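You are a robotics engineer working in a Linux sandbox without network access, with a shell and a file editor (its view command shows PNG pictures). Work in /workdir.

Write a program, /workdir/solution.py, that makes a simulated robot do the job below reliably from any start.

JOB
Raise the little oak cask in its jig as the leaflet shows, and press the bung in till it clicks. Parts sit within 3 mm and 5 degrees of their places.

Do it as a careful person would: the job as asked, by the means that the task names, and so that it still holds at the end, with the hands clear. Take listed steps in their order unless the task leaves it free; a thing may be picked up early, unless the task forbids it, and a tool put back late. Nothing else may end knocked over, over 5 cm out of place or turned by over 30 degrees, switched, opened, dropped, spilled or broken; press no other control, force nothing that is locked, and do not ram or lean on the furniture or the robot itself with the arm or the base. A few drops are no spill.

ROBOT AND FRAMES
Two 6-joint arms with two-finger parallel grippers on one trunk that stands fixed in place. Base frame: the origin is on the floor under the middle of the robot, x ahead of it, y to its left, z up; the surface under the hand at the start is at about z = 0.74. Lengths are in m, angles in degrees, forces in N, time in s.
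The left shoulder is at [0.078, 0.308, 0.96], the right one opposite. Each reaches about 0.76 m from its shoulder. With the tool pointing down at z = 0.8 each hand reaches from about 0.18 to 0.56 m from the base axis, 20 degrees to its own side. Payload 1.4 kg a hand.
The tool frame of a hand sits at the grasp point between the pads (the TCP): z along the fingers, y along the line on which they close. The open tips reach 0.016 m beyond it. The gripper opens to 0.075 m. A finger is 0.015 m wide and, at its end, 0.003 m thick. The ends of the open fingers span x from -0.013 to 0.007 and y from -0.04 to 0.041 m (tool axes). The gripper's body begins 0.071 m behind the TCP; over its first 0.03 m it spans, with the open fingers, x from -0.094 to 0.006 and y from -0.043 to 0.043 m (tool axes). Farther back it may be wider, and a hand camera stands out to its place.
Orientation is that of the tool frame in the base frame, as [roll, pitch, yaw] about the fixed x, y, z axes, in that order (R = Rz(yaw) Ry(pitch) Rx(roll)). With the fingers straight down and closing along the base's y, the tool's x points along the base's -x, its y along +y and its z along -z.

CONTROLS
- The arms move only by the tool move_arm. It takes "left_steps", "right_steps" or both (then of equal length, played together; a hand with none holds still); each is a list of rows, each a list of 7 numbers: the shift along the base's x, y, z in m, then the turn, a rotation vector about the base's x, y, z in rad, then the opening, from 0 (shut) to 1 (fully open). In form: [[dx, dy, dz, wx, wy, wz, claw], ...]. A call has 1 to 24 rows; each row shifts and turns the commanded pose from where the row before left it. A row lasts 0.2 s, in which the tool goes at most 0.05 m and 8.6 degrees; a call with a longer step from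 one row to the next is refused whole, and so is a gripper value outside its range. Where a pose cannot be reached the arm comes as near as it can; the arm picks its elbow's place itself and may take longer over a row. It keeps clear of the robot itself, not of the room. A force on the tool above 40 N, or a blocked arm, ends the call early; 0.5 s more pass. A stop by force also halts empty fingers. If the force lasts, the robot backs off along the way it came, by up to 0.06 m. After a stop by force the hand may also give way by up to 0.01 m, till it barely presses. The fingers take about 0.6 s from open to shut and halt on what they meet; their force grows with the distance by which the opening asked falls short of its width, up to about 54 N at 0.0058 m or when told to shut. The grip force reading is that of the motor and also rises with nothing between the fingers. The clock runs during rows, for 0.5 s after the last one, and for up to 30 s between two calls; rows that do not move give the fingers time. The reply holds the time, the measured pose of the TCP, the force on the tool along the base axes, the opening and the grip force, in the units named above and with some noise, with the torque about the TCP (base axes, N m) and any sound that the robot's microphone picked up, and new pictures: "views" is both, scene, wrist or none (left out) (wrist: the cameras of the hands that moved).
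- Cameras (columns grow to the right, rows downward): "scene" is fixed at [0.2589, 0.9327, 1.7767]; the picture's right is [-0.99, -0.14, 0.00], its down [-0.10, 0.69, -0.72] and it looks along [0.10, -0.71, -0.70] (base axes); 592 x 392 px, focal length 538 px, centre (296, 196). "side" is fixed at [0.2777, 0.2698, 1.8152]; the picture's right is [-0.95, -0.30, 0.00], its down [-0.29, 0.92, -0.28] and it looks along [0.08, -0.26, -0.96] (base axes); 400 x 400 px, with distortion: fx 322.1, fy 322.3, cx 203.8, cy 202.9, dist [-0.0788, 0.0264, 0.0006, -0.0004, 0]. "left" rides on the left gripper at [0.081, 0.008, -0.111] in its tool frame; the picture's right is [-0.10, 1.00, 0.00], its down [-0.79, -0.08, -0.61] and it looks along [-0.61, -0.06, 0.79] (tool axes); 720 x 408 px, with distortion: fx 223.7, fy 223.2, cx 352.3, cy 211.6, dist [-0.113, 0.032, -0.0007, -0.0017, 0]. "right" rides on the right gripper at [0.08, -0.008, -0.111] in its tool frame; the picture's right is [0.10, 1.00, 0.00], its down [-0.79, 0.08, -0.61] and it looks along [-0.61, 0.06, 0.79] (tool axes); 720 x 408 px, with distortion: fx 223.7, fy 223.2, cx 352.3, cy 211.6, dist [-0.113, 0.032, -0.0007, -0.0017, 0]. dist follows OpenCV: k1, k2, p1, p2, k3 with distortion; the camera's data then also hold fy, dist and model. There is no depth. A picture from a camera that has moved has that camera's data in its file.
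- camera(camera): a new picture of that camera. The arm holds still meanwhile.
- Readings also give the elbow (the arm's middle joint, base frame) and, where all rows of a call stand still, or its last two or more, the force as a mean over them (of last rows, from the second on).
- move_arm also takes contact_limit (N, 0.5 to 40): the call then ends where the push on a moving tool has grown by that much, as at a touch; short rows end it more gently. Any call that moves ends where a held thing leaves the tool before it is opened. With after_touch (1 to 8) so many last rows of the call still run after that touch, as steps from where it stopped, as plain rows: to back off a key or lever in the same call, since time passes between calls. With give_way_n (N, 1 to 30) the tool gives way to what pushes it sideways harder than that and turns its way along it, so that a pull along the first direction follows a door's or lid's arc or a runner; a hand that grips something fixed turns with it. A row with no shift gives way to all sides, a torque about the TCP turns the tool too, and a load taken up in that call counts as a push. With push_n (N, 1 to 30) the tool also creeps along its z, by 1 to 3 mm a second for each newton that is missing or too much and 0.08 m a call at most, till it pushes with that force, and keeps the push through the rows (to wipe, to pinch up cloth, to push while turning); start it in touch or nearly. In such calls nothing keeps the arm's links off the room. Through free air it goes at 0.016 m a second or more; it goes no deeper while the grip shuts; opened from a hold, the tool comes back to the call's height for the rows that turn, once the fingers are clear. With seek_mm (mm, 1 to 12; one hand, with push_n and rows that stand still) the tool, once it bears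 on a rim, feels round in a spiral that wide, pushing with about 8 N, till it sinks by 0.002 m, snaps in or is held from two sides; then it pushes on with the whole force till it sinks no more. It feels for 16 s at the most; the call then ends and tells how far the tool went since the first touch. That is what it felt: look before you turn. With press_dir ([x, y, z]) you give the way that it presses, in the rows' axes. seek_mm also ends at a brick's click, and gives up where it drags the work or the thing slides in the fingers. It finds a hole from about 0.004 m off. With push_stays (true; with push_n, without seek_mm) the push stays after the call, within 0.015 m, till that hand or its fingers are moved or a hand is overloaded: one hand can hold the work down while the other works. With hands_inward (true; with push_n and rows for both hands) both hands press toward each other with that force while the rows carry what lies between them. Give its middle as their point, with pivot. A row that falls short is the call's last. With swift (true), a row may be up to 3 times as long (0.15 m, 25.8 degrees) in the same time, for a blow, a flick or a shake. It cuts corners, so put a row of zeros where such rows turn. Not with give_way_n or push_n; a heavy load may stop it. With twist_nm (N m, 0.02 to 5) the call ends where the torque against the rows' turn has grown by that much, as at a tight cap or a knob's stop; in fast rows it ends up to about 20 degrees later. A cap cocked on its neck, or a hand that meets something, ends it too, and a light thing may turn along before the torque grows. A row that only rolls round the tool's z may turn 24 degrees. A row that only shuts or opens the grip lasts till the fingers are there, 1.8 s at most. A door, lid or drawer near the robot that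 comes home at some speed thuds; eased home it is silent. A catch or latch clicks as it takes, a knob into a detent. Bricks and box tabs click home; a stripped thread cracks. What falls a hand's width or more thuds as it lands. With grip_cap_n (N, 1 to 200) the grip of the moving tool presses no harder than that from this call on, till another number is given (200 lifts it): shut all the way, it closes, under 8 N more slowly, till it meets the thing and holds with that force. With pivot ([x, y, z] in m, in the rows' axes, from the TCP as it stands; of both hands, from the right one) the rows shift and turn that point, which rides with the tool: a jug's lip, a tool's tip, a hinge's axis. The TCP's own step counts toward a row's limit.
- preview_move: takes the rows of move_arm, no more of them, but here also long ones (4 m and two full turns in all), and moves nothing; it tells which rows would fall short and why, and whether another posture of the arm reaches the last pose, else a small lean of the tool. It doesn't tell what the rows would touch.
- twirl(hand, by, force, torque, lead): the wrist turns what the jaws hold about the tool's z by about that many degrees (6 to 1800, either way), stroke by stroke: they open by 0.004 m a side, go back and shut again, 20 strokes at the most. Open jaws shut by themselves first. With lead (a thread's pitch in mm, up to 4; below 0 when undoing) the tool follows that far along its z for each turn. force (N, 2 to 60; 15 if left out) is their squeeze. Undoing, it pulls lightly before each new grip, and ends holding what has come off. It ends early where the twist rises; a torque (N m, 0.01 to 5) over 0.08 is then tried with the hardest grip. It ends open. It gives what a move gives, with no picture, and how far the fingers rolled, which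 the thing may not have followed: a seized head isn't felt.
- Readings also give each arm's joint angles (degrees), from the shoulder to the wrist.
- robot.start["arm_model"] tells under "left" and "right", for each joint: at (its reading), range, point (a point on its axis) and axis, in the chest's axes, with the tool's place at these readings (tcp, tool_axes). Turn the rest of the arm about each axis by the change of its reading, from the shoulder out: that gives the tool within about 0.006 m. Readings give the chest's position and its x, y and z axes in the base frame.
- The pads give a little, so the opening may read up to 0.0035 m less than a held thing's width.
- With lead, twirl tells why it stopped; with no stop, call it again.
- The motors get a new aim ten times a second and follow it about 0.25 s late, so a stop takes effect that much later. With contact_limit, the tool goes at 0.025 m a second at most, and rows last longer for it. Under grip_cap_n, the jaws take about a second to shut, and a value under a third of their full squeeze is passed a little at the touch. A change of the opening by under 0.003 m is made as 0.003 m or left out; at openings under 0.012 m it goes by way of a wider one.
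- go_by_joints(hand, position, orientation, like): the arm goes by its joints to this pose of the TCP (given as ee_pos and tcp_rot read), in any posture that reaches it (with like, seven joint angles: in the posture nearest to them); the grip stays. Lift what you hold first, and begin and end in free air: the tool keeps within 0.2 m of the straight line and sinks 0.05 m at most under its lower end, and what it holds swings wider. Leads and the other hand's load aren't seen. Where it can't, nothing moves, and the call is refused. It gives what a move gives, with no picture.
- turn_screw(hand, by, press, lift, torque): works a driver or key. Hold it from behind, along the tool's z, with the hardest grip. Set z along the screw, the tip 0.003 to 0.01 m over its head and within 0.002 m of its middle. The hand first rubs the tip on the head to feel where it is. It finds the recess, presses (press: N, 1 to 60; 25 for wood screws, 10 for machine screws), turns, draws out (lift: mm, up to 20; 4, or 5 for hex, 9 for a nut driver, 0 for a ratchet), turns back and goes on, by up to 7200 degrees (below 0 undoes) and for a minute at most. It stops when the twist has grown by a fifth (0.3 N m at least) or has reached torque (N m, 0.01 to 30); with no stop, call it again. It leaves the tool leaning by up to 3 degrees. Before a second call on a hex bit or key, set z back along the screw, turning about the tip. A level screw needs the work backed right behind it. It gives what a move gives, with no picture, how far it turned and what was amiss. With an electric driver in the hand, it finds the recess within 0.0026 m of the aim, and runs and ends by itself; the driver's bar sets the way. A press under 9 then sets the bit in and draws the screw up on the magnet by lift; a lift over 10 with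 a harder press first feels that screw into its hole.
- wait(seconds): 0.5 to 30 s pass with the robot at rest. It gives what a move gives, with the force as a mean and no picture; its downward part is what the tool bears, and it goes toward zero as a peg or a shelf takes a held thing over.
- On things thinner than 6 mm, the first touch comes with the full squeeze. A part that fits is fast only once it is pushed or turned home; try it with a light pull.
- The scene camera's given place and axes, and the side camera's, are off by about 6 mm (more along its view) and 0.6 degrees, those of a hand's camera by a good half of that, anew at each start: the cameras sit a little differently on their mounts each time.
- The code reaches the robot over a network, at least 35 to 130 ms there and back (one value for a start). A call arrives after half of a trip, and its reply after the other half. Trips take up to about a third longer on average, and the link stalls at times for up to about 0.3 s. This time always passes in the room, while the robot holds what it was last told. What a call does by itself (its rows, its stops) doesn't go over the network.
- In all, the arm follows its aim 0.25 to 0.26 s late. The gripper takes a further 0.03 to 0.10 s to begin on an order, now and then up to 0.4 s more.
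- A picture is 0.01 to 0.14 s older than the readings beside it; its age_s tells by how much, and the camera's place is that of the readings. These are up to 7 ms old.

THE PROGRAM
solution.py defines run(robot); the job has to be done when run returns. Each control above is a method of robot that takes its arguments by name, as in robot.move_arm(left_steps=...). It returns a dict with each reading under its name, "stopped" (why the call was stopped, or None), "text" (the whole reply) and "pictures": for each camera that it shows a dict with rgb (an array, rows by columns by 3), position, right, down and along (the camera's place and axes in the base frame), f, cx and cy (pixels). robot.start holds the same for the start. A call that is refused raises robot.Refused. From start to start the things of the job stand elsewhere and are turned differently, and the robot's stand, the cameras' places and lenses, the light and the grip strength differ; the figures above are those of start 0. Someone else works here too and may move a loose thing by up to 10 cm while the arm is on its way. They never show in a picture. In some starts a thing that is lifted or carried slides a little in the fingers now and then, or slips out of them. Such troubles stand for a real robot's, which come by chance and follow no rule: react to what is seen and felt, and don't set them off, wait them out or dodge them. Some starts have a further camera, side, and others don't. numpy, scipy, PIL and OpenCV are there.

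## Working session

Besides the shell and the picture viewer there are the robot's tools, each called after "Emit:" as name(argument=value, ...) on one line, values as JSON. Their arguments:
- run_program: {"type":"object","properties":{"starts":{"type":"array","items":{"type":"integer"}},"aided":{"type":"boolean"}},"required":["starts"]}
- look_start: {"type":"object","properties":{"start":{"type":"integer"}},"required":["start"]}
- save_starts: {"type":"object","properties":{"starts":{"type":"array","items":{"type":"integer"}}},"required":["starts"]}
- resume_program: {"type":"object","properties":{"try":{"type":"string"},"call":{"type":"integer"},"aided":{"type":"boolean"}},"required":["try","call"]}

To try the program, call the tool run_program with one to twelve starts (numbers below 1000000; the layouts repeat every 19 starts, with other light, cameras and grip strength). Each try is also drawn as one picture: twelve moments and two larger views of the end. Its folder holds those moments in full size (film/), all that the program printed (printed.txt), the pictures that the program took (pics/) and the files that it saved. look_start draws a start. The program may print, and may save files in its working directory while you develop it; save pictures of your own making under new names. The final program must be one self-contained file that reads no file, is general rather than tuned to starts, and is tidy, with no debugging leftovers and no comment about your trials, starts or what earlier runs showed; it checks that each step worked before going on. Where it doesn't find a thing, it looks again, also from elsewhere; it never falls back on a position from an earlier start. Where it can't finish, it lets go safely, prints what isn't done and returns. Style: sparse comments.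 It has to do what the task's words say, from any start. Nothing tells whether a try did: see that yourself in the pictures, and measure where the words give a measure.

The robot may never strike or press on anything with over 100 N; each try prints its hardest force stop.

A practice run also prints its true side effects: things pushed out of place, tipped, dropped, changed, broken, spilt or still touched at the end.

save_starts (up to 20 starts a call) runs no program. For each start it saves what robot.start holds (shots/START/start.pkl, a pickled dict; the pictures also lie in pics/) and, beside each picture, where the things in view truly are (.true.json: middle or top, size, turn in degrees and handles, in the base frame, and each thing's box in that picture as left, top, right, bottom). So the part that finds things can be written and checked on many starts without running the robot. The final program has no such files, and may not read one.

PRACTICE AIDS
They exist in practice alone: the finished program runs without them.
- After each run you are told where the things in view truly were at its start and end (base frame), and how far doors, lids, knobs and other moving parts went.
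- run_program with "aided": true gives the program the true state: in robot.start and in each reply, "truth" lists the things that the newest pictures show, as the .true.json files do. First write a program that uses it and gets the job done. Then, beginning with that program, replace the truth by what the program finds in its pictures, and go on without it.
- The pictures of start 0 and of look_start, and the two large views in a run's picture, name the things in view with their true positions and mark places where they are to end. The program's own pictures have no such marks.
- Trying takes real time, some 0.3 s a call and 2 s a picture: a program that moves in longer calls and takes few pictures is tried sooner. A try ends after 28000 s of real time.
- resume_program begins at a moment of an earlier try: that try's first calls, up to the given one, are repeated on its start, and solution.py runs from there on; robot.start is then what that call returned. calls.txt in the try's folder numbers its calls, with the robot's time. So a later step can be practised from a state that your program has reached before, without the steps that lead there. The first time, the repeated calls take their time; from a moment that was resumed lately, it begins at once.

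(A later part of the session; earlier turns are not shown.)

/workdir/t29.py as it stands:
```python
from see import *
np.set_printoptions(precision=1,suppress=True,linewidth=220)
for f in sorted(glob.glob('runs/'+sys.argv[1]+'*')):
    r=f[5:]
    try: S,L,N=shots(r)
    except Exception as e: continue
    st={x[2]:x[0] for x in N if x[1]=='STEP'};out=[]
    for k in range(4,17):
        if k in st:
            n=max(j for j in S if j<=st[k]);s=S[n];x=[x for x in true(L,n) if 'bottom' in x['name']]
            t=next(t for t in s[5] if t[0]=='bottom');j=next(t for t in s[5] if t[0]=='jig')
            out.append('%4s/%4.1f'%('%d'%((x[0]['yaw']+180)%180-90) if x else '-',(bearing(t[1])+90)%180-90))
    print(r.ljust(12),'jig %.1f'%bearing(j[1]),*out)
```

Emit:
run_program(starts=[36,37,26,23,19,20,21,24,25,28,34,35], aided=true)

```text
start 36: the program ran to its end; ended at 1489 s after 787 calls; force stops 0; side effects: none; picture: runs/029_start36/film.png
truly, at the start (base frame, m): small hoop middle [0.415, 0.154, 0.748], turned -79.0 degrees; large hoop middle [0.38, -0.252, 0.747], turned -83.0 degrees; large hoop middle [0.405, 0.315, 0.747], turned -106.0 degrees; small hoop middle [0.404, -0.429, 0.748], turned -98.0 degrees; cask bottom middle [0.373, 0.03, 0.757], turned -89.0 degrees; oak stave middle [0.508, 0.092, 0.818], turned -90.0 degrees; oak stave middle [0.508, 0.148, 0.818], turned -90.0 degrees; oak stave middle [0.508, 0.204, 0.818], turned -90.0 degrees; oak stave middle [0.508, 0.26, 0.818], turned -90.0 degrees; oak stave middle [0.508, 0.316, 0.818], turned -90.0 degrees; oak stave middle [0.508, -0.192, 0.818], turned -90.0 degrees; oak stave middle [0.508, -0.248, 0.818], turned -90.0 degrees; oak stave middle [0.508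, -0.304, 0.818], turned -90.0 degrees; oak stave middle [0.508, -0.36, 0.818], turned -90.0 degrees; cask head middle [0.423, -0.107, 0.754], turned -81.0 degrees; bung middle [0.554, -0.337, 0.754], turned -82.0 degrees
truly, at the end (base frame, m): small hoop middle [0.541, -0.05, 0.764], turned -81.0 degrees; large hoop middle [0.541, -0.051, 0.853], turned -56.0 degrees; large hoop middle [0.541, -0.051, 0.799], turned -156.0 degrees; small hoop middle [0.541, -0.051, 0.888], turned -47.0 degrees; cask bottom middle [0.542, -0.05, 0.769], turned -90.0 degrees; oak stave middle [0.491, -0.049, 0.826], turned -93.0 degrees; oak stave middle [0.533, -0.101, 0.826], turned -10.0 degrees; oak stave middle [0.503, -0.083, 0.826], turned -49.0 degrees; oak stave middle [0.568, -0.007, 0.826], turned 149.0 degrees; oak stave middle [0.589, -0.034, 0.826], turned 110.0 degrees; oak stave middle [0.534, 0.0, 0.826], turned -172.0 degrees; oak stave middle [0.503, -0.016, 0.826], turned -132.0 degrees; oak stave middle [0.567, -0.095, 0.826], turned 30.0 degrees; oak stave middle [0.589, -0.068, 0.826], turned 70.0 degrees; cask head middle [0.543, -0.051, 0.903], turned -82.0 degrees; bung middle [0.554, -0.337, 0.754], turned -82.0 degrees
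16 Failed('too many setbacks')

start 37: the program ran to its end; ended at 1358 s after 835 calls; force stops 0; side effects: none; picture: runs/029_start37/film.png
truly, at the start (base frame, m): small hoop middle [0.399, 0.152, 0.748], turned -85.0 degrees; large hoop middle [0.407, -0.263, 0.747], turned -91.0 degrees; large hoop middle [0.399, 0.323, 0.747], turned -72.0 degrees; small hoop middle [0.406, -0.418, 0.748], turned -65.0 degrees; cask bottom middle [0.431, 0.005, 0.757], turned -78.0 degrees; oak stave middle [0.508, 0.092, 0.818], turned -90.0 degrees; oak stave middle [0.508, 0.148, 0.818], turned -90.0 degrees; oak stave middle [0.508, 0.204, 0.818], turned -90.0 degrees; oak stave middle [0.508, 0.26, 0.818], turned -90.0 degrees; oak stave middle [0.508, 0.316, 0.818], turned -90.0 degrees; oak stave middle [0.508, -0.192, 0.818], turned -90.0 degrees; oak stave middle [0.508, -0.248, 0.818], turned -90.0 degrees; oak stave middle [0.508, -0.304, 0.818], turned -90.0 degrees; oak stave middle [0.508, -0.36, 0.818], turned -90.0 degrees; cask head middle [0.378, -0.119, 0.754], turned -85.0 degrees; bung middle [0.551, -0.473, 0.754], turned -130.0 degrees
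truly, at the end (base frame, m): small hoop middle [0.541, -0.05, 0.764], turned -75.0 degrees; large hoop middle [0.541, -0.05, 0.853], turned -70.0 degrees; large hoop middle [0.541, -0.05, 0.799], turned -133.0 degrees; small hoop middle [0.541, -0.05, 0.888], turned -17.0 degrees; cask bottom middle [0.542, -0.05, 0.769], turned -98.0 degrees; oak stave middle [0.503, -0.084, 0.826], turned -48.0 degrees; oak stave middle [0.533, -0.101, 0.826], turned -9.0 degrees; oak stave middle [0.49, -0.05, 0.826], turned -90.0 degrees; oak stave middle [0.567, -0.006, 0.826], turned 149.0 degrees; oak stave middle [0.589, -0.033, 0.826], turned 110.0 degrees; oak stave middle [0.533, 0.0, 0.826], turned -171.0 degrees; oak stave middle [0.503, -0.017, 0.826], turned -131.0 degrees; oak stave middle [0.567, -0.094, 0.826], turned 30.0 degrees; oak stave middle [0.589, -0.067, 0.826], turned 70.0 degrees; cask head middle [0.542, -0.05, 0.903], turned -87.0 degrees; bung middle [0.542, -0.05, 0.917], turned -82.0 degrees

start 26: the program ran to its end; ended at 1406 s after 832 calls; force stops 0; side effects: none; picture: runs/029_start26/film.png
truly, at the start (base frame, m): small hoop middle [0.416, 0.178, 0.748], turned -89.0 degrees; large hoop middle [0.373, -0.261, 0.747], turned -90.0 degrees; large hoop middle [0.395, 0.323, 0.747], turned -90.0 degrees; small hoop middle [0.385, -0.417, 0.748], turned -70.0 degrees; cask bottom middle [0.437, 0.06, 0.757], turned -94.0 degrees; oak stave middle [0.508, 0.092, 0.818], turned -90.0 degrees; oak stave middle [0.508, 0.148, 0.818], turned -90.0 degrees; oak stave middle [0.508, 0.204, 0.818], turned -90.0 degrees; oak stave middle [0.508, 0.26, 0.818], turned -90.0 degrees; oak stave middle [0.508, 0.316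, 0.818], turned -90.0 degrees; oak stave middle [0.508, -0.192, 0.818], turned -90.0 degrees; oak stave middle [0.508, -0.248, 0.818], turned -90.0 degrees; oak stave middle [0.508, -0.304, 0.818], turned -90.0 degrees; oak stave middle [0.508, -0.36, 0.818], turned -90.0 degrees; cask head middle [0.424, -0.12, 0.754], turned -90.0 degrees; bung middle [0.523, -0.454, 0.754], turned -72.0 degrees
truly, at the end (base frame, m): small hoop middle [0.541, -0.049, 0.764], turned -149.0 degrees; large hoop middle [0.541, -0.049, 0.853], turned -80.0 degrees; large hoop middle [0.541, -0.049, 0.799], turned -151.0 degrees; small hoop middle [0.541, -0.049, 0.888], turned -21.0 degrees; cask bottom middle [0.542, -0.05, 0.769], turned -88.0 degrees; oak stave middle [0.567, -0.005, 0.826], turned 149.0 degrees; oak stave middle [0.491, -0.047, 0.826], turned -92.0 degrees; oak stave middle [0.532, -0.099, 0.826], turned -10.0 degrees; oak stave middle [0.501, -0.081, 0.826], turned -50.0 degrees; oak stave middle [0.589, -0.032, 0.826], turned 109.0 degrees; oak stave middle [0.534, 0.002, 0.826], turned -172.0 degrees; oak stave middle [0.504, -0.015, 0.826], turned -132.0 degrees; oak stave middle [0.567, -0.093, 0.826], turned 30.0 degrees; oak stave middle [0.589, -0.066, 0.826], turned 69.0 degrees; cask head middle [0.54, -0.049, 0.903], turned -92.0 degrees; bung middle [0.54, -0.049, 0.917], turned -33.0 degrees

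start 23: the program ran to its end; ended at 1304 s after 763 calls; force stops 0; side effects: none; picture: runs/029_start23/film.png
truly, at the start (base frame, m): small hoop middle [0.392, 0.148, 0.748], turned -85.0 degrees; large hoop middle [0.413, -0.262, 0.747], turned -89.0 degrees; large hoop middle [0.402, 0.294, 0.747], turned -80.0 degrees; small hoop middle [0.423, -0.421, 0.748], turned -93.0 degrees; cask bottom middle [0.399, 0.022, 0.757], turned -91.0 degrees; oak stave middle [0.508, 0.092, 0.818], turned -90.0 degrees; oak stave middle [0.508, 0.148, 0.818], turned -90.0 degrees; oak stave middle [0.508, 0.204, 0.818], turned -90.0 degrees; oak stave middle [0.508, 0.26, 0.818], turned -90.0 degrees; oak stave middle [0.508, 0.316, 0.818], turned -90.0 degrees; oak stave middle [0.508, -0.192, 0.818], turned -90.0 degrees; oak stave middle [0.508, -0.248, 0.818], turned -90.0 degrees; oak stave middle [0.508, -0.304, 0.818], turned -90.0 degrees; oak stave middle [0.508, -0.36, 0.818], turned -90.0 degrees; cask head middle [0.376, -0.107, 0.754], turned -85.0 degrees; bung middle [0.631, -0.431, 0.754], turned -104.0 degrees
truly, at the end (base frame, m): small hoop middle [0.541, -0.05, 0.764], turned -73.0 degrees; large hoop middle [0.541, -0.05, 0.853], turned -64.0 degrees; large hoop middle [0.542, -0.051, 0.799], turned -135.0 degrees; small hoop middle [0.541, -0.05, 0.888], turned -49.0 degrees; cask bottom middle [0.541, -0.05, 0.77], turned -96.0 degrees; oak stave middle [0.568, -0.006, 0.826], turned 149.0 degrees; oak stave middle [0.491, -0.049, 0.826], turned -92.0 degrees; oak stave middle [0.533, -0.101, 0.826], turned -9.0 degrees; oak stave middle [0.503, -0.084, 0.826], turned -49.0 degrees; oak stave middle [0.589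, -0.033, 0.826], turned 110.0 degrees; oak stave middle [0.504, -0.017, 0.826], turned -131.0 degrees; oak stave middle [0.534, 0.0, 0.826], turned -171.0 degrees; oak stave middle [0.567, -0.094, 0.826], turned 30.0 degrees; oak stave middle [0.589, -0.067, 0.826], turned 70.0 degrees; cask head middle [0.541, -0.05, 0.903], turned -87.0 degrees; bung middle [0.541, -0.049, 0.917], turned -65.0 degrees

start 19: the program ran to its end; ended at 1380 s after 798 calls; force stops 0; side effects: none; picture: runs/029_start19/film.png
truly, at the start (base frame, m): small hoop middle [0.384, 0.156, 0.748], turned -76.0 degrees; large hoop middle [0.415, -0.259, 0.747], turned -96.0 degrees; large hoop middle [0.423, 0.306, 0.747], turned -89.0 degrees; small hoop middle [0.386, -0.436, 0.748], turned -91.0 degrees; cask bottom middle [0.376, 0.026, 0.757], turned -98.0 degrees; oak stave middle [0.508, 0.092, 0.818], turned -90.0 degrees; oak stave middle [0.508, 0.148, 0.818], turned -90.0 degrees; oak stave middle [0.508, 0.204, 0.818], turned -90.0 degrees; oak stave middle [0.508, 0.26, 0.818], turned -90.0 degrees; oak stave middle [0.508, 0.316, 0.818], turned -90.0 degrees; oak stave middle [0.508, -0.192, 0.818], turned -90.0 degrees; oak stave middle [0.508, -0.248, 0.818], turned -90.0 degrees; oak stave middle [0.508, -0.304, 0.818], turned -90.0 degrees; oak stave middle [0.508, -0.36, 0.818], turned -90.0 degrees; cask head middle [0.413, -0.118, 0.754], turned -84.0 degrees; bung middle [0.482, -0.475, 0.754], turned -58.0 degrees
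truly, at the end (base frame, m): small hoop middle [0.541, -0.05, 0.764], turned -58.0 degrees; large hoop middle [0.542, -0.05, 0.853], turned -69.0 degrees; large hoop middle [0.542, -0.05, 0.799], turned -149.0 degrees; small hoop middle [0.542, -0.05, 0.888], turned -43.0 degrees; cask bottom middle [0.542, -0.05, 0.769], turned -89.0 degrees; oak stave middle [0.568, -0.006, 0.826], turned 150.0 degrees; oak stave middle [0.491, -0.049, 0.826], turned -91.0 degrees; oak stave middle [0.534, -0.099, 0.826], turned -9.0 degrees; oak stave middle [0.503, -0.083, 0.826], turned -49.0 degrees; oak stave middle [0.59, -0.032, 0.826], turned 110.0 degrees; oak stave middle [0.533, 0.001, 0.826], turned -171.0 degrees; oak stave middle [0.503, -0.016, 0.826], turned -131.0 degrees; oak stave middle [0.568, -0.093, 0.826], turned 31.0 degrees; oak stave middle [0.59, -0.067, 0.826], turned 71.0 degrees; cask head middle [0.541, -0.048, 0.903], turned -83.0 degrees; bung middle [0.541, -0.049, 0.917], turned -3.0 degrees

start 20: the program ran to its end; ended at 1394 s after 780 calls; force stops 0; side effects: none; picture: runs/029_start20/film.png
truly, at the start (base frame, m): small hoop middle [0.401, 0.142, 0.748], turned -89.0 degrees; large hoop middle [0.409, -0.262, 0.747], turned -91.0 degrees; large hoop middle [0.391, 0.283, 0.747], turned -88.0 degrees; small hoop middle [0.412, -0.411, 0.748], turned -88.0 degrees; cask bottom middle [0.419, 0.017, 0.757], turned -98.0 degrees; oak stave middle [0.508, 0.092, 0.818], turned -90.0 degrees; oak stave middle [0.508, 0.148, 0.818], turned -90.0 degrees; oak stave middle [0.508, 0.204, 0.818], turned -90.0 degrees; oak stave middle [0.508, 0.26, 0.818], turned -90.0 degrees; oak stave middle [0.508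, 0.316, 0.818], turned -90.0 degrees; oak stave middle [0.508, -0.192, 0.818], turned -90.0 degrees; oak stave middle [0.508, -0.248, 0.818], turned -90.0 degrees; oak stave middle [0.508, -0.304, 0.818], turned -90.0 degrees; oak stave middle [0.508, -0.36, 0.818], turned -90.0 degrees; cask head middle [0.377, -0.11, 0.754], turned -78.0 degrees; bung middle [0.509, -0.461, 0.754], turned -101.0 degrees
truly, at the end (base frame, m): small hoop middle [0.541, -0.049, 0.764], turned -79.0 degrees; large hoop middle [0.541, -0.049, 0.799], turned -61.0 degrees; large hoop middle [0.541, -0.049, 0.853], turned -132.0 degrees; small hoop middle [0.541, -0.049, 0.888], turned -51.0 degrees; cask bottom middle [0.542, -0.05, 0.769], turned -90.0 degrees; oak stave middle [0.49, -0.047, 0.826], turned -92.0 degrees; oak stave middle [0.533, -0.099, 0.826], turned -9.0 degrees; oak stave middle [0.503, -0.082, 0.826], turned -49.0 degrees; oak stave middle [0.567, -0.006, 0.826], turned 149.0 degrees; oak stave middle [0.589, -0.032, 0.826], turned 109.0 degrees; oak stave middle [0.534, 0.001, 0.826], turned -172.0 degrees; oak stave middle [0.504, -0.015, 0.826], turned -132.0 degrees; oak stave middle [0.567, -0.093, 0.826], turned 30.0 degrees; oak stave middle [0.589, -0.066, 0.826], turned 69.0 degrees; cask head middle [0.542, -0.049, 0.903], turned -76.0 degrees; bung middle [0.543, -0.049, 0.917], turned -50.0 degrees

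start 21: the program ran to its end; ended at 1359 s after 789 calls; force stops 0; side effects: none; picture: runs/029_start21/film.png
truly, at the start (base frame, m): small hoop middle [0.39, 0.142, 0.748], turned -85.0 degrees; large hoop middle [0.413, -0.252, 0.747], turned -96.0 degrees; large hoop middle [0.384, 0.313, 0.747], turned -79.0 degrees; small hoop middle [0.378, -0.415, 0.748], turned -97.0 degrees; cask bottom middle [0.378, 0.025, 0.757], turned -89.0 degrees; oak stave middle [0.508, 0.092, 0.818], turned -90.0 degrees; oak stave middle [0.508, 0.148, 0.818], turned -90.0 degrees; oak stave middle [0.508, 0.204, 0.818], turned -90.0 degrees; oak stave middle [0.508, 0.26, 0.818], turned -90.0 degrees; oak stave middle [0.508, 0.316, 0.818], turned -90.0 degrees; oak stave middle [0.508, -0.192, 0.818], turned -90.0 degrees; oak stave middle [0.508, -0.248, 0.818], turned -90.0 degrees; oak stave middle [0.508, -0.304, 0.818], turned -90.0 degrees; oak stave middle [0.508, -0.36, 0.818], turned -90.0 degrees; cask head middle [0.399, -0.112, 0.754], turned -85.0 degrees; bung middle [0.487, -0.412, 0.754], turned -103.0 degrees
truly, at the end (base frame, m): small hoop middle [0.541, -0.049, 0.764], turned -132.0 degrees; large hoop middle [0.542, -0.05, 0.853], turned -90.0 degrees; large hoop middle [0.541, -0.049, 0.799], turned -144.0 degrees; small hoop middle [0.542, -0.05, 0.888], turned -47.0 degrees; cask bottom middle [0.542, -0.05, 0.769], turned -91.0 degrees; oak stave middle [0.567, -0.006, 0.826], turned 150.0 degrees; oak stave middle [0.491, -0.049, 0.826], turned -91.0 degrees; oak stave middle [0.534, -0.1, 0.826], turned -9.0 degrees; oak stave middle [0.503, -0.082, 0.826], turned -50.0 degrees; oak stave middle [0.589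, -0.032, 0.826], turned 111.0 degrees; oak stave middle [0.533, 0.001, 0.826], turned -170.0 degrees; oak stave middle [0.503, -0.016, 0.826], turned -131.0 degrees; oak stave middle [0.568, -0.093, 0.826], turned 31.0 degrees; oak stave middle [0.59, -0.066, 0.826], turned 71.0 degrees; cask head middle [0.543, -0.05, 0.903], turned -82.0 degrees; bung middle [0.543, -0.05, 0.917], turned -101.0 degrees

start 24: the program ran to its end; ended at 1239 s after 748 calls; force stops 0; side effects: none; picture: runs/029_start24/film.png
truly, at the start (base frame, m): small hoop middle [0.415, 0.14, 0.748], turned -97.0 degrees; large hoop middle [0.408, -0.242, 0.747], turned -90.0 degrees; large hoop middle [0.381, 0.295, 0.747], turned -98.0 degrees; small hoop middle [0.376, -0.389, 0.748], turned -92.0 degrees; cask bottom middle [0.393, 0.021, 0.757], turned -87.0 degrees; oak stave middle [0.508, 0.092, 0.818], turned -90.0 degrees; oak stave middle [0.508, 0.148, 0.818], turned -90.0 degrees; oak stave middle [0.508, 0.204, 0.818], turned -90.0 degrees; oak stave middle [0.508, 0.26, 0.818], turned -90.0 degrees; oak stave middle [0.508, 0.316, 0.818], turned -90.0 degrees; oak stave middle [0.508, -0.192, 0.818], turned -90.0 degrees; oak stave middle [0.508, -0.248, 0.818], turned -90.0 degrees; oak stave middle [0.508, -0.304, 0.818], turned -90.0 degrees; oak stave middle [0.508, -0.36, 0.818], turned -90.0 degrees; cask head middle [0.369, -0.108, 0.754], turned -90.0 degrees; bung middle [0.481, -0.413, 0.754], turned -107.0 degrees
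truly, at the end (base frame, m): small hoop middle [0.541, -0.05, 0.764], turned -147.0 degrees; large hoop middle [0.541, -0.049, 0.853], turned -79.0 degrees; large hoop middle [0.541, -0.05, 0.799], turned -161.0 degrees; small hoop middle [0.542, -0.05, 0.888], turned -43.0 degrees; cask bottom middle [0.542, -0.05, 0.769], turned -91.0 degrees; oak stave middle [0.568, -0.006, 0.826], turned 149.0 degrees; oak stave middle [0.491, -0.048, 0.826], turned -92.0 degrees; oak stave middle [0.533, -0.1, 0.826], turned -10.0 degrees; oak stave middle [0.502, -0.082, 0.826], turned -51.0 degrees; oak stave middle [0.59, -0.033, 0.826], turned 109.0 degrees; oak stave middle [0.534, 0.001, 0.826], turned -170.0 degrees; oak stave middle [0.503, -0.016, 0.826], turned -131.0 degrees; oak stave middle [0.567, -0.093, 0.826], turned 30.0 degrees; oak stave middle [0.589, -0.067, 0.826], turned 70.0 degrees; cask head middle [0.541, -0.049, 0.903], turned -90.0 degrees; bung middle [0.542, -0.049, 0.917], turned -96.0 degrees

start 25: the program ran to its end; ended at 1425 s after 813 calls; force stops 0; side effects: none; picture: runs/029_start25/film.png
truly, at the start (base frame, m): small hoop middle [0.418, 0.153, 0.748], turned -95.0 degrees; large hoop middle [0.416, -0.256, 0.747], turned -92.0 degrees; large hoop middle [0.418, 0.288, 0.747], turned -90.0 degrees; small hoop middle [0.396, -0.433, 0.748], turned -111.0 degrees; cask bottom middle [0.399, 0.025, 0.757], turned -95.0 degrees; oak stave middle [0.508, 0.092, 0.818], turned -90.0 degrees; oak stave middle [0.508, 0.148, 0.818], turned -90.0 degrees; oak stave middle [0.508, 0.204, 0.818], turned -90.0 degrees; oak stave middle [0.508, 0.26, 0.818], turned -90.0 degrees; oak stave middle [0.508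, 0.316, 0.818], turned -90.0 degrees; oak stave middle [0.508, -0.192, 0.818], turned -90.0 degrees; oak stave middle [0.508, -0.248, 0.818], turned -90.0 degrees; oak stave middle [0.508, -0.304, 0.818], turned -90.0 degrees; oak stave middle [0.508, -0.36, 0.818], turned -90.0 degrees; cask head middle [0.38, -0.107, 0.754], turned -85.0 degrees; bung middle [0.507, -0.443, 0.754], turned -112.0 degrees
truly, at the end (base frame, m): small hoop middle [0.542, -0.05, 0.764], turned -95.0 degrees; large hoop middle [0.542, -0.05, 0.853], turned -83.0 degrees; large hoop middle [0.542, -0.05, 0.799], turned -150.0 degrees; small hoop middle [0.542, -0.049, 0.888], turned -63.0 degrees; cask bottom middle [0.541, -0.05, 0.769], turned -93.0 degrees; oak stave middle [0.568, -0.006, 0.826], turned 150.0 degrees; oak stave middle [0.491, -0.048, 0.826], turned -92.0 degrees; oak stave middle [0.533, -0.099, 0.826], turned -11.0 degrees; oak stave middle [0.503, -0.082, 0.826], turned -51.0 degrees; oak stave middle [0.59, -0.032, 0.826], turned 110.0 degrees; oak stave middle [0.534, 0.001, 0.826], turned -170.0 degrees; oak stave middle [0.504, -0.016, 0.826], turned -131.0 degrees; oak stave middle [0.568, -0.093, 0.826], turned 29.0 degrees; oak stave middle [0.59, -0.067, 0.826], turned 70.0 degrees; cask head middle [0.542, -0.049, 0.903], turned -85.0 degrees; bung middle [0.542, -0.049, 0.917], turned -71.0 degrees

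start 28: the program ran to its end; ended at 1481 s after 946 calls; force stops 0; side effects: none; picture: runs/029_start28/film.png
truly, at the start (base frame, m): small hoop middle [0.423, 0.141, 0.748], turned -84.0 degrees; large hoop middle [0.41, -0.257, 0.747], turned -89.0 degrees; large hoop middle [0.403, 0.316, 0.747], turned -108.0 degrees; small hoop middle [0.378, -0.44, 0.748], turned -85.0 degrees; cask bottom middle [0.373, 0.02, 0.757], turned -89.0 degrees; oak stave middle [0.508, 0.092, 0.818], turned -90.0 degrees; oak stave middle [0.508, 0.148, 0.818], turned -90.0 degrees; oak stave middle [0.508, 0.204, 0.818], turned -90.0 degrees; oak stave middle [0.508, 0.26, 0.818], turned -90.0 degrees; oak stave middle [0.508, 0.316, 0.818], turned -90.0 degrees; oak stave middle [0.508, -0.192, 0.818], turned -90.0 degrees; oak stave middle [0.508, -0.248, 0.818], turned -90.0 degrees; oak stave middle [0.508, -0.304, 0.818], turned -90.0 degrees; oak stave middle [0.508, -0.36, 0.818], turned -90.0 degrees; cask head middle [0.424, -0.121, 0.754], turned -90.0 degrees; bung middle [0.49, -0.464, 0.754], turned -100.0 degrees
truly, at the end (base frame, m): small hoop middle [0.541, -0.049, 0.764], turned -133.0 degrees; large hoop middle [0.542, -0.05, 0.853], turned -69.0 degrees; large hoop middle [0.542, -0.05, 0.799], turned -161.0 degrees; small hoop middle [0.542, -0.05, 0.888], turned -31.0 degrees; cask bottom middle [0.542, -0.05, 0.769], turned -87.0 degrees; oak stave middle [0.567, -0.006, 0.826], turned 150.0 degrees; oak stave middle [0.491, -0.049, 0.826], turned -91.0 degrees; oak stave middle [0.535, -0.1, 0.826], turned -9.0 degrees; oak stave middle [0.502, -0.082, 0.826], turned -52.0 degrees; oak stave middle [0.59,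 -0.032, 0.826], turned 111.0 degrees; oak stave middle [0.533, 0.001, 0.826], turned -170.0 degrees; oak stave middle [0.503, -0.017, 0.826], turned -131.0 degrees; oak stave middle [0.568, -0.093, 0.826], turned 31.0 degrees; oak stave middle [0.59, -0.067, 0.826], turned 71.0 degrees; cask head middle [0.541, -0.049, 0.903], turned -89.0 degrees; bung middle [0.542, -0.049, 0.918], turned -52.0 degrees

start 34: the program ran to its end; ended at 1334 s after 807 calls; force stops 0; side effects: none; picture: runs/029_start34/film.png
truly, at the start (base frame, m): small hoop middle [0.368, 0.131, 0.748], turned -90.0 degrees; large hoop middle [0.398, -0.25, 0.747], turned -90.0 degrees; large hoop middle [0.401, 0.293, 0.747], turned -93.0 degrees; small hoop middle [0.406, -0.427, 0.748], turned -81.0 degrees; cask bottom middle [0.433, 0.012, 0.757], turned -94.0 degrees; oak stave middle [0.508, 0.092, 0.818], turned -90.0 degrees; oak stave middle [0.508, 0.148, 0.818], turned -90.0 degrees; oak stave middle [0.508, 0.204, 0.818], turned -90.0 degrees; oak stave middle [0.508, 0.26, 0.818], turned -90.0 degrees; oak stave middle [0.508, 0.316, 0.818], turned -90.0 degrees; oak stave middle [0.508, -0.192, 0.818], turned -90.0 degrees; oak stave middle [0.508, -0.248, 0.818], turned -90.0 degrees; oak stave middle [0.508, -0.304, 0.818], turned -90.0 degrees; oak stave middle [0.508, -0.36, 0.818], turned -90.0 degrees; cask head middle [0.409, -0.113, 0.754], turned -100.0 degrees; bung middle [0.534, -0.457, 0.754], turned -91.0 degrees
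truly, at the end (base frame, m): small hoop middle [0.542, -0.05, 0.764], turned -80.0 degrees; large hoop middle [0.541, -0.05, 0.853], turned -89.0 degrees; large hoop middle [0.542, -0.05, 0.799], turned -142.0 degrees; small hoop middle [0.541, -0.05, 0.888], turned -35.0 degrees; cask bottom middle [0.542, -0.05, 0.769], turned -92.0 degrees; oak stave middle [0.502, -0.082, 0.826], turned -50.0 degrees; oak stave middle [0.532, -0.099, 0.826], turned -10.0 degrees; oak stave middle [0.491, -0.048, 0.826], turned -92.0 degrees; oak stave middle [0.568, -0.007, 0.826], turned 148.0 degrees; oak stave middle [0.59, -0.033, 0.826], turned 108.0 degrees; oak stave middle [0.535, 0.001, 0.826], turned -172.0 degrees; oak stave middle [0.504, -0.015, 0.826], turned -132.0 degrees; oak stave middle [0.566, -0.094, 0.826], turned 29.0 degrees; oak stave middle [0.589, -0.068, 0.826], turned 68.0 degrees; cask head middle [0.542, -0.049, 0.903], turned -98.0 degrees; bung middle [0.542, -0.049, 0.917], turned -31.0 degrees

start 35: the program ran to its end; ended at 1335 s after 768 calls; force stops 0; side effects: none; picture: runs/029_start35/film.png
truly, at the start (base frame, m): small hoop middle [0.407, 0.151, 0.748], turned -81.0 degrees; large hoop middle [0.415, -0.249, 0.747], turned -87.0 degrees; large hoop middle [0.401, 0.306, 0.747], turned -82.0 degrees; small hoop middle [0.386, -0.4, 0.748], turned -110.0 degrees; cask bottom middle [0.419, 0.018, 0.757], turned -95.0 degrees; oak stave middle [0.508, 0.092, 0.818], turned -90.0 degrees; oak stave middle [0.508, 0.148, 0.818], turned -90.0 degrees; oak stave middle [0.508, 0.204, 0.818], turned -90.0 degrees; oak stave middle [0.508, 0.26, 0.818], turned -90.0 degrees; oak stave middle [0.508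, 0.316, 0.818], turned -90.0 degrees; oak stave middle [0.508, -0.192, 0.818], turned -90.0 degrees; oak stave middle [0.508, -0.248, 0.818], turned -90.0 degrees; oak stave middle [0.508, -0.304, 0.818], turned -90.0 degrees; oak stave middle [0.508, -0.36, 0.818], turned -90.0 degrees; cask head middle [0.414, -0.105, 0.754], turned -78.0 degrees; bung middle [0.502, -0.473, 0.754], turned -112.0 degrees
truly, at the end (base frame, m): small hoop middle [0.541, -0.05, 0.764], turned -79.0 degrees; large hoop middle [0.542, -0.05, 0.853], turned -69.0 degrees; large hoop middle [0.542, -0.05, 0.799], turned -135.0 degrees; small hoop middle [0.542, -0.05, 0.888], turned -71.0 degrees; cask bottom middle [0.542, -0.05, 0.769], turned -89.0 degrees; oak stave middle [0.491, -0.047, 0.826], turned -93.0 degrees; oak stave middle [0.503, -0.083, 0.826], turned -50.0 degrees; oak stave middle [0.533, -0.1, 0.826], turned -10.0 degrees; oak stave middle [0.568, -0.007, 0.826], turned 149.0 degrees; oak stave middle [0.59, -0.033, 0.826], turned 109.0 degrees; oak stave middle [0.504, -0.016, 0.826], turned -132.0 degrees; oak stave middle [0.535, 0.0, 0.826], turned -172.0 degrees; oak stave middle [0.567, -0.094, 0.826], turned 29.0 degrees; oak stave middle [0.589, -0.068, 0.826], turned 69.0 degrees; cask head middle [0.543, -0.05, 0.903], turned -83.0 degrees; bung middle [0.543, -0.05, 0.917], turned -59.0 degrees
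```

```bash
cd /workdir; export OMP_NUM_THREADS=1; awk '/STEP 16/{f=1} f' runs/029_start36/notes.txt | cut -c1-200 | head -50; for f in runs/029*/notes.txt; do echo $f $(grep -c regained $f); awk '$2=="STEP"{s=$3} $2=="setback"||$2=="examined"||$2=="touch"||$2=="jam"||$2=="dropped"{print "   ",s,$0}' $f | cut -c1-150 | head -14; done; sed -i 's/range(4,17)/range(3,14)/' t29.py; python3 t29.py 029
```

```text
696 STEP 16 ('bung',) 168
715 plan 0.5191 right bung [ 548.5 -336.5] lean 32 [ 0.  0. 90.]
722 setback it has been moved
722 plan 0.5392 right bung [ 548.4 -336.6] lean 32 [ 0.  0. 90.]
729 setback it has been moved
729 plan 0.6129 right bung [ 548.3 -336.4] lean 32 [ 0.  0. 90.]
736 setback it has been moved
736 plan 0.5462 right bung [ 548.4 -336.4] lean 32 [ 0.  0. 90.]
743 setback it has been moved
743 plan 0.5114 right bung [ 548.6 -336.5] lean 32 [ 0.  0. 90.]
750 setback it has been moved
750 plan 0.4809 right bung [ 549.  -336.4] lean 32 [ 0.  0. 90.]
757 setback it has been moved
757 plan 0.5042 right bung [ 548.8 -336.5] lean 32 [ 0.  0. 90.]
764 setback it has been moved
764 plan 0.5225 right bung [ 548.8 -336.3] lean 32 [ -0.  -0. -90.]
771 setback it has been moved
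771 plan 0.5105 right bung [ 549.  -336.3] lean 32 [ 0.  0. 90.]
778 setback it has been moved
778 plan 0.494 right bung [ 549.2 -336.5] lean 32 [ 0.  0. 90.]
785 setback it has been moved
785 FAIL Failed('too many setbacks') [('fit', 1848), ('attempt', 1839)]
runs/029_start19/notes.txt 6
    1 31 setback stopped in row 6 (right hand): the held thing left the tool; the commanded pose is now the measured one
    1 33 dropped small hoop [430.3  72.1 839.1] [384.3 159.6 740.2]
    14 633 setback stopped in row 8 (right hand): the held thing left the tool; the commanded pose is now the measured one
    14 635 dropped small hoop [ 392.5 -431.3  758.9] [ 392.8 -430.3  740.1]
runs/029_start20/notes.txt 2
    10 408 setback stopped in row 7 (left hand): the held thing left the tool; the commanded pose is now the measured one
    10 410 dropped stave [508.8  91.  773.7] [505.5  91.9 748.1]
    13 569 setback it has been moved
runs/029_start21/notes.txt 8
    13 569 setback it has been moved
runs/029_start23/notes.txt 6
    14 677 examined top hoop 0.8175 293 [-0.3 -0.2 -0. ] 0.06958
runs/029_start24/notes.txt 4
runs/029_start25/notes.txt 7
    7 314 setback the stave does not go into the groove
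    11 499 setback stopped in row 8 (right hand): the held thing left the tool; the commanded pose is now the measured one
    11 501 dropped stave [ 514.8 -251.7  772.4] [ 506.3 -251.   747.7]
    14 727 setback stopped in row 3 (right hand): the held thing left the tool; the commanded pose is now the measured one
    14 729 dropped small hoop [540.5 -53.9 895.1] [ 391.8 -434.5  739.9]
    14 732 examined top hoop 0.9142 248 [0.8 1.3 0. ] 0.02567
runs/029_start26/notes.txt 14
    3 157 examined waist hoop 0.9685 372 [-0.5 -0.7  1.4] 3.475
    3 157 touch right 0.003196 30
    3 169 examined waist hoop 0.6687 378 [-0.1 -1.8  1. ] 2.518
    3 169 touch right 0.002436 30
    3 180 examined waist hoop 0.8961 381 [-0.3 -1.5  1. ] 0.1276
runs/029_start28/notes.txt 12
    4 144 jam True [ 14.6   0.8 -19.9   0.2  -3.3   0.2]
    8 413 setback the stave does not go into the groove
runs/029_start34/notes.txt 3
    13 578 setback it has been moved
runs/029_start35/notes.txt 2
runs/029_start36/notes.txt 6
    16 722 setback it has been moved
    16 729 setback it has been moved
    16 736 setback it has been moved
    16 743 setback it has been moved
    16 750 setback it has been moved
    16 757 setback it has been moved
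    16 764 setback it has been moved
    16 771 setback it has been moved
    16 778 setback it has been moved
    16 785 setback it has been moved
runs/029_start37/notes.txt 1
    13 610 setback it has been moved
029_start19  jig 0.6    1/ 0.8    1/ 1.6    2/ 2.4    2/ 2.1    2/ 2.4    2/ 2.7    1/-1.6    2/ 2.0    1/ 2.2    1/ 0.8    1/-0.5
029_start20  jig 0.2   -1/-1.3   -1/-1.4   -1/-1.1   -1/-1.0    0/-0.3    0/-0.1    0/-1.2    0/-0.3    0/ 0.3    0/-0.5    0/-1.1
029_start21  jig 0.1   -3/-2.3   -3/-2.2   -3/-2.6   -2/-1.7   -2/-1.7   -2/-1.9   -2/-2.8   -2/-1.8   -1/-0.5   -1/-1.1   -1/-1.3
029_start23  jig 0.1   -3/-2.6   -3/-2.5   -3/-3.2   -3/-3.4   -3/-2.9   -3/-3.3   -3/-3.3   -2/-1.9   -5/-4.0   -5/-4.4   -6/-2.2
029_start24  jig -0.2   -3/-2.2   -3/-2.3   -2/-2.0   -2/-1.9   -2/-1.9   -2/-2.1   -2/-1.9   -2/-1.7   -1/-0.8   -1/-1.6   -1/-1.7
029_start25  jig -0.4   -2/-2.0   -2/-2.2   -1/-2.0   -2/-2.2   -4/-3.6   -3/-3.2   -3/-4.0   -3/-2.9   -3/-2.6   -3/-2.7   -3/-2.1
029_start26  jig -0.3   -1/-0.9   -1/-0.9   -2/-2.5   -2/-1.2    0/-2.9    1/-1.0    1/-4.3    1/ 0.9    2/ 2.4    3/ 1.1    3/-1.1
029_start28  jig -0.2   -2/-1.8   -2/-1.6    0/-0.8    0/-0.1    1/ 0.4    1/ 0.5    3/-0.5    2/ 2.5    3/ 2.2    3/ 0.6    3/-1.1
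029_start34  jig -0.2   -2/-1.8   -2/-1.9   -2/-1.8   -2/-1.7   -2/-2.4   -2/-2.4   -2/-3.4   -2/-2.2   -2/-1.5   -2/-2.6   -2/-1.9
029_start35  jig -0.0   -2/-1.6   -2/-1.3   -1/-0.9   -1/-0.8   -1/-0.9   -1/-1.1    0/-1.5    0/-0.4    0/ 0.2    0/-0.9    1/-1.4
029_start36  jig 0.2   -1/-1.4   -1/-0.8   -1/-1.2   -1/-0.8   -1/-1.2   -1/-1.4   -1/-1.9    0/ 2.0    0/ 0.1    0/-0.2    0/-1.0
029_start37  jig 0.5   -3/-2.2   -3/-2.1   -6/-5.1   -6/-5.1   -7/-5.8   -6/-5.3   -8/-6.8   -8/-6.9   -8/-6.5   -8/-5.4   -8/-2.1
```

```bash
cd /workdir && cp -r src src_old6 && wc -l src/*.py && cat go.sh && cat mk.py && cat exp/devrun.py
```

```text
   71 src/a_math.py
   66 src/b_chain.py
  140 src/c_arm.py
  235 src/d_mesh.py
   74 src/e_kit.py
  190 src/f_track.py
  117 src/g_hand.py
   52 src/h_room.py
  139 src/i_bench.py
  136 src/j_move.py
  156 src/k_grip.py
  474 src/l_job.py
 1850 total
#!/bin/bash
# go.sh [UNTIL] [run step]
python3 mk.py abcdefghijklmnopq exp/devrun.py
[ -n "$1" ] && sed -i "s/UNTIL=99/UNTIL=$1/" solution.py
[ -n "$2" ] && sed -i "s/RESUME=None/RESUME=('$2',$3)/" solution.py && grep "STEP $3\b" runs/$2/notes.txt
python3 -c "import ast;ast.parse(open('solution.py').read())"
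import sys,glob
# mk.py letters extra files...
fs=[f for f in sorted(glob.glob('src/*.py')) if f[4] in sys.argv[1]]+sys.argv[2:]
open('solution.py','w').write('\n\n'.join(open(f).read() for f in fs))
import pickle,time,sys,types,traceback,os
np.set_printoptions(precision=1,suppress=True,linewidth=250)
LOG=[];NOTE=[];SHOTS=[];BASE=[0]
RESUME=None;UNTIL=99
def note(*a):
    NOTE.append((BASE[0]+len(LOG),)+a);open('notes.txt','a').write(' '.join([str(BASE[0]+len(LOG))]+['%.4g'%v if isinstance(v,float) else str(v) for v in a])+'\n')
def logged(robot):
    def wrap_(f):
        def g(**k):
            r=f(**k);LOG.append((k,{a:b for a,b in r.items() if a not in('pictures','text') }));return r
        return g
    robot.move_arm=wrap_(robot.move_arm)
_update=Bench.update
def update(self,hand,picture,things,rough=False):
    _update(self,hand,picture,things,rough)
    SHOTS.append((BASE[0]+len(LOG),hand.name,hand.camera(),hand.tool(),hand.width,[(t.kind,t.T,t.seen,t.shown,t.held) for t in self.things+[t for t in things if t not in self.things]]))
Bench.update=update
_tap=Arm.tap;TAPS=[]
def tap(self,change):
    q,m=self.q,self.motor;_tap(self,change);TAPS.append((BASE[0]+len(LOG),self.name,q,change,self.q-q,self.motor-m))
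Arm.tap=tap
_regain=Bench.regain
def regain(self,hand,picture,thing,sigma):
    _regain(self,hand,picture,thing,sigma)
    SHOTS.append((BASE[0]+len(LOG),hand.name,hand.camera(),hand.tool(),hand.width,[(t.kind,t.T,t.seen,t.shown,t.held) for t in self.things]))
Bench.regain=regain
class Un(pickle.Unpickler):
    def find_class(s,m,n): return globals()[n] if n in globals() and m.split('.')[0] not in('numpy','builtins','scipy') else super().find_class(m,n)
    def persistent_load(s,k): return s.robot if k=='robot' else s.robot.start if k=='reply' else MESH[k]
def save(job,robot,name):
    if not hasattr(sys.modules.get(__name__),'Cooper'): sys.modules[__name__]=types.SimpleNamespace(**globals())
    class P(pickle.Pickler):
        def persistent_id(s,o):
            if o is robot: return 'robot'
            if o is job.left.reply or o is job.right.reply: return 'reply'
            if isinstance(o,Mesh): return next((k for k,m in MESH.items() if m is o),None)
    P(open(name,'wb')).dump((BASE[0]+len(LOG),job))
def run(robot):
    logged(robot);first=0
    if RESUME:
        u=Un(open(f'/workdir/runs/{RESUME[0]}/state{RESUME[1]}.pkl','rb'));u.robot=robot;BASE[0],job=u.load();first=RESUME[1]
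    else: job=Cooper(robot)
    try:
        for k,(f,a) in enumerate(job.steps()):
            if first<=k<UNTIL:
                save(job,robot,f'state{k}.pkl');note('STEP',k,a[1:2],round(time.process_time()));f(*a)
            elif k==UNTIL: save(job,robot,f'state{k}.pkl');note('STEP',k)
    except Exception as e:
        save(job,robot,'state99.pkl');note('FAIL',repr(e),[(f.name,f.lineno) for f in traceback.extract_tb(e.__traceback__)][1:]);print(k,repr(e))
    finally:
        if UNTIL==99: job.withdraw()
        pickle.dump((SHOTS,LOG,NOTE),open('log.pkl','wb'));pickle.dump(TAPS,open('taps.pkl','wb'))
```

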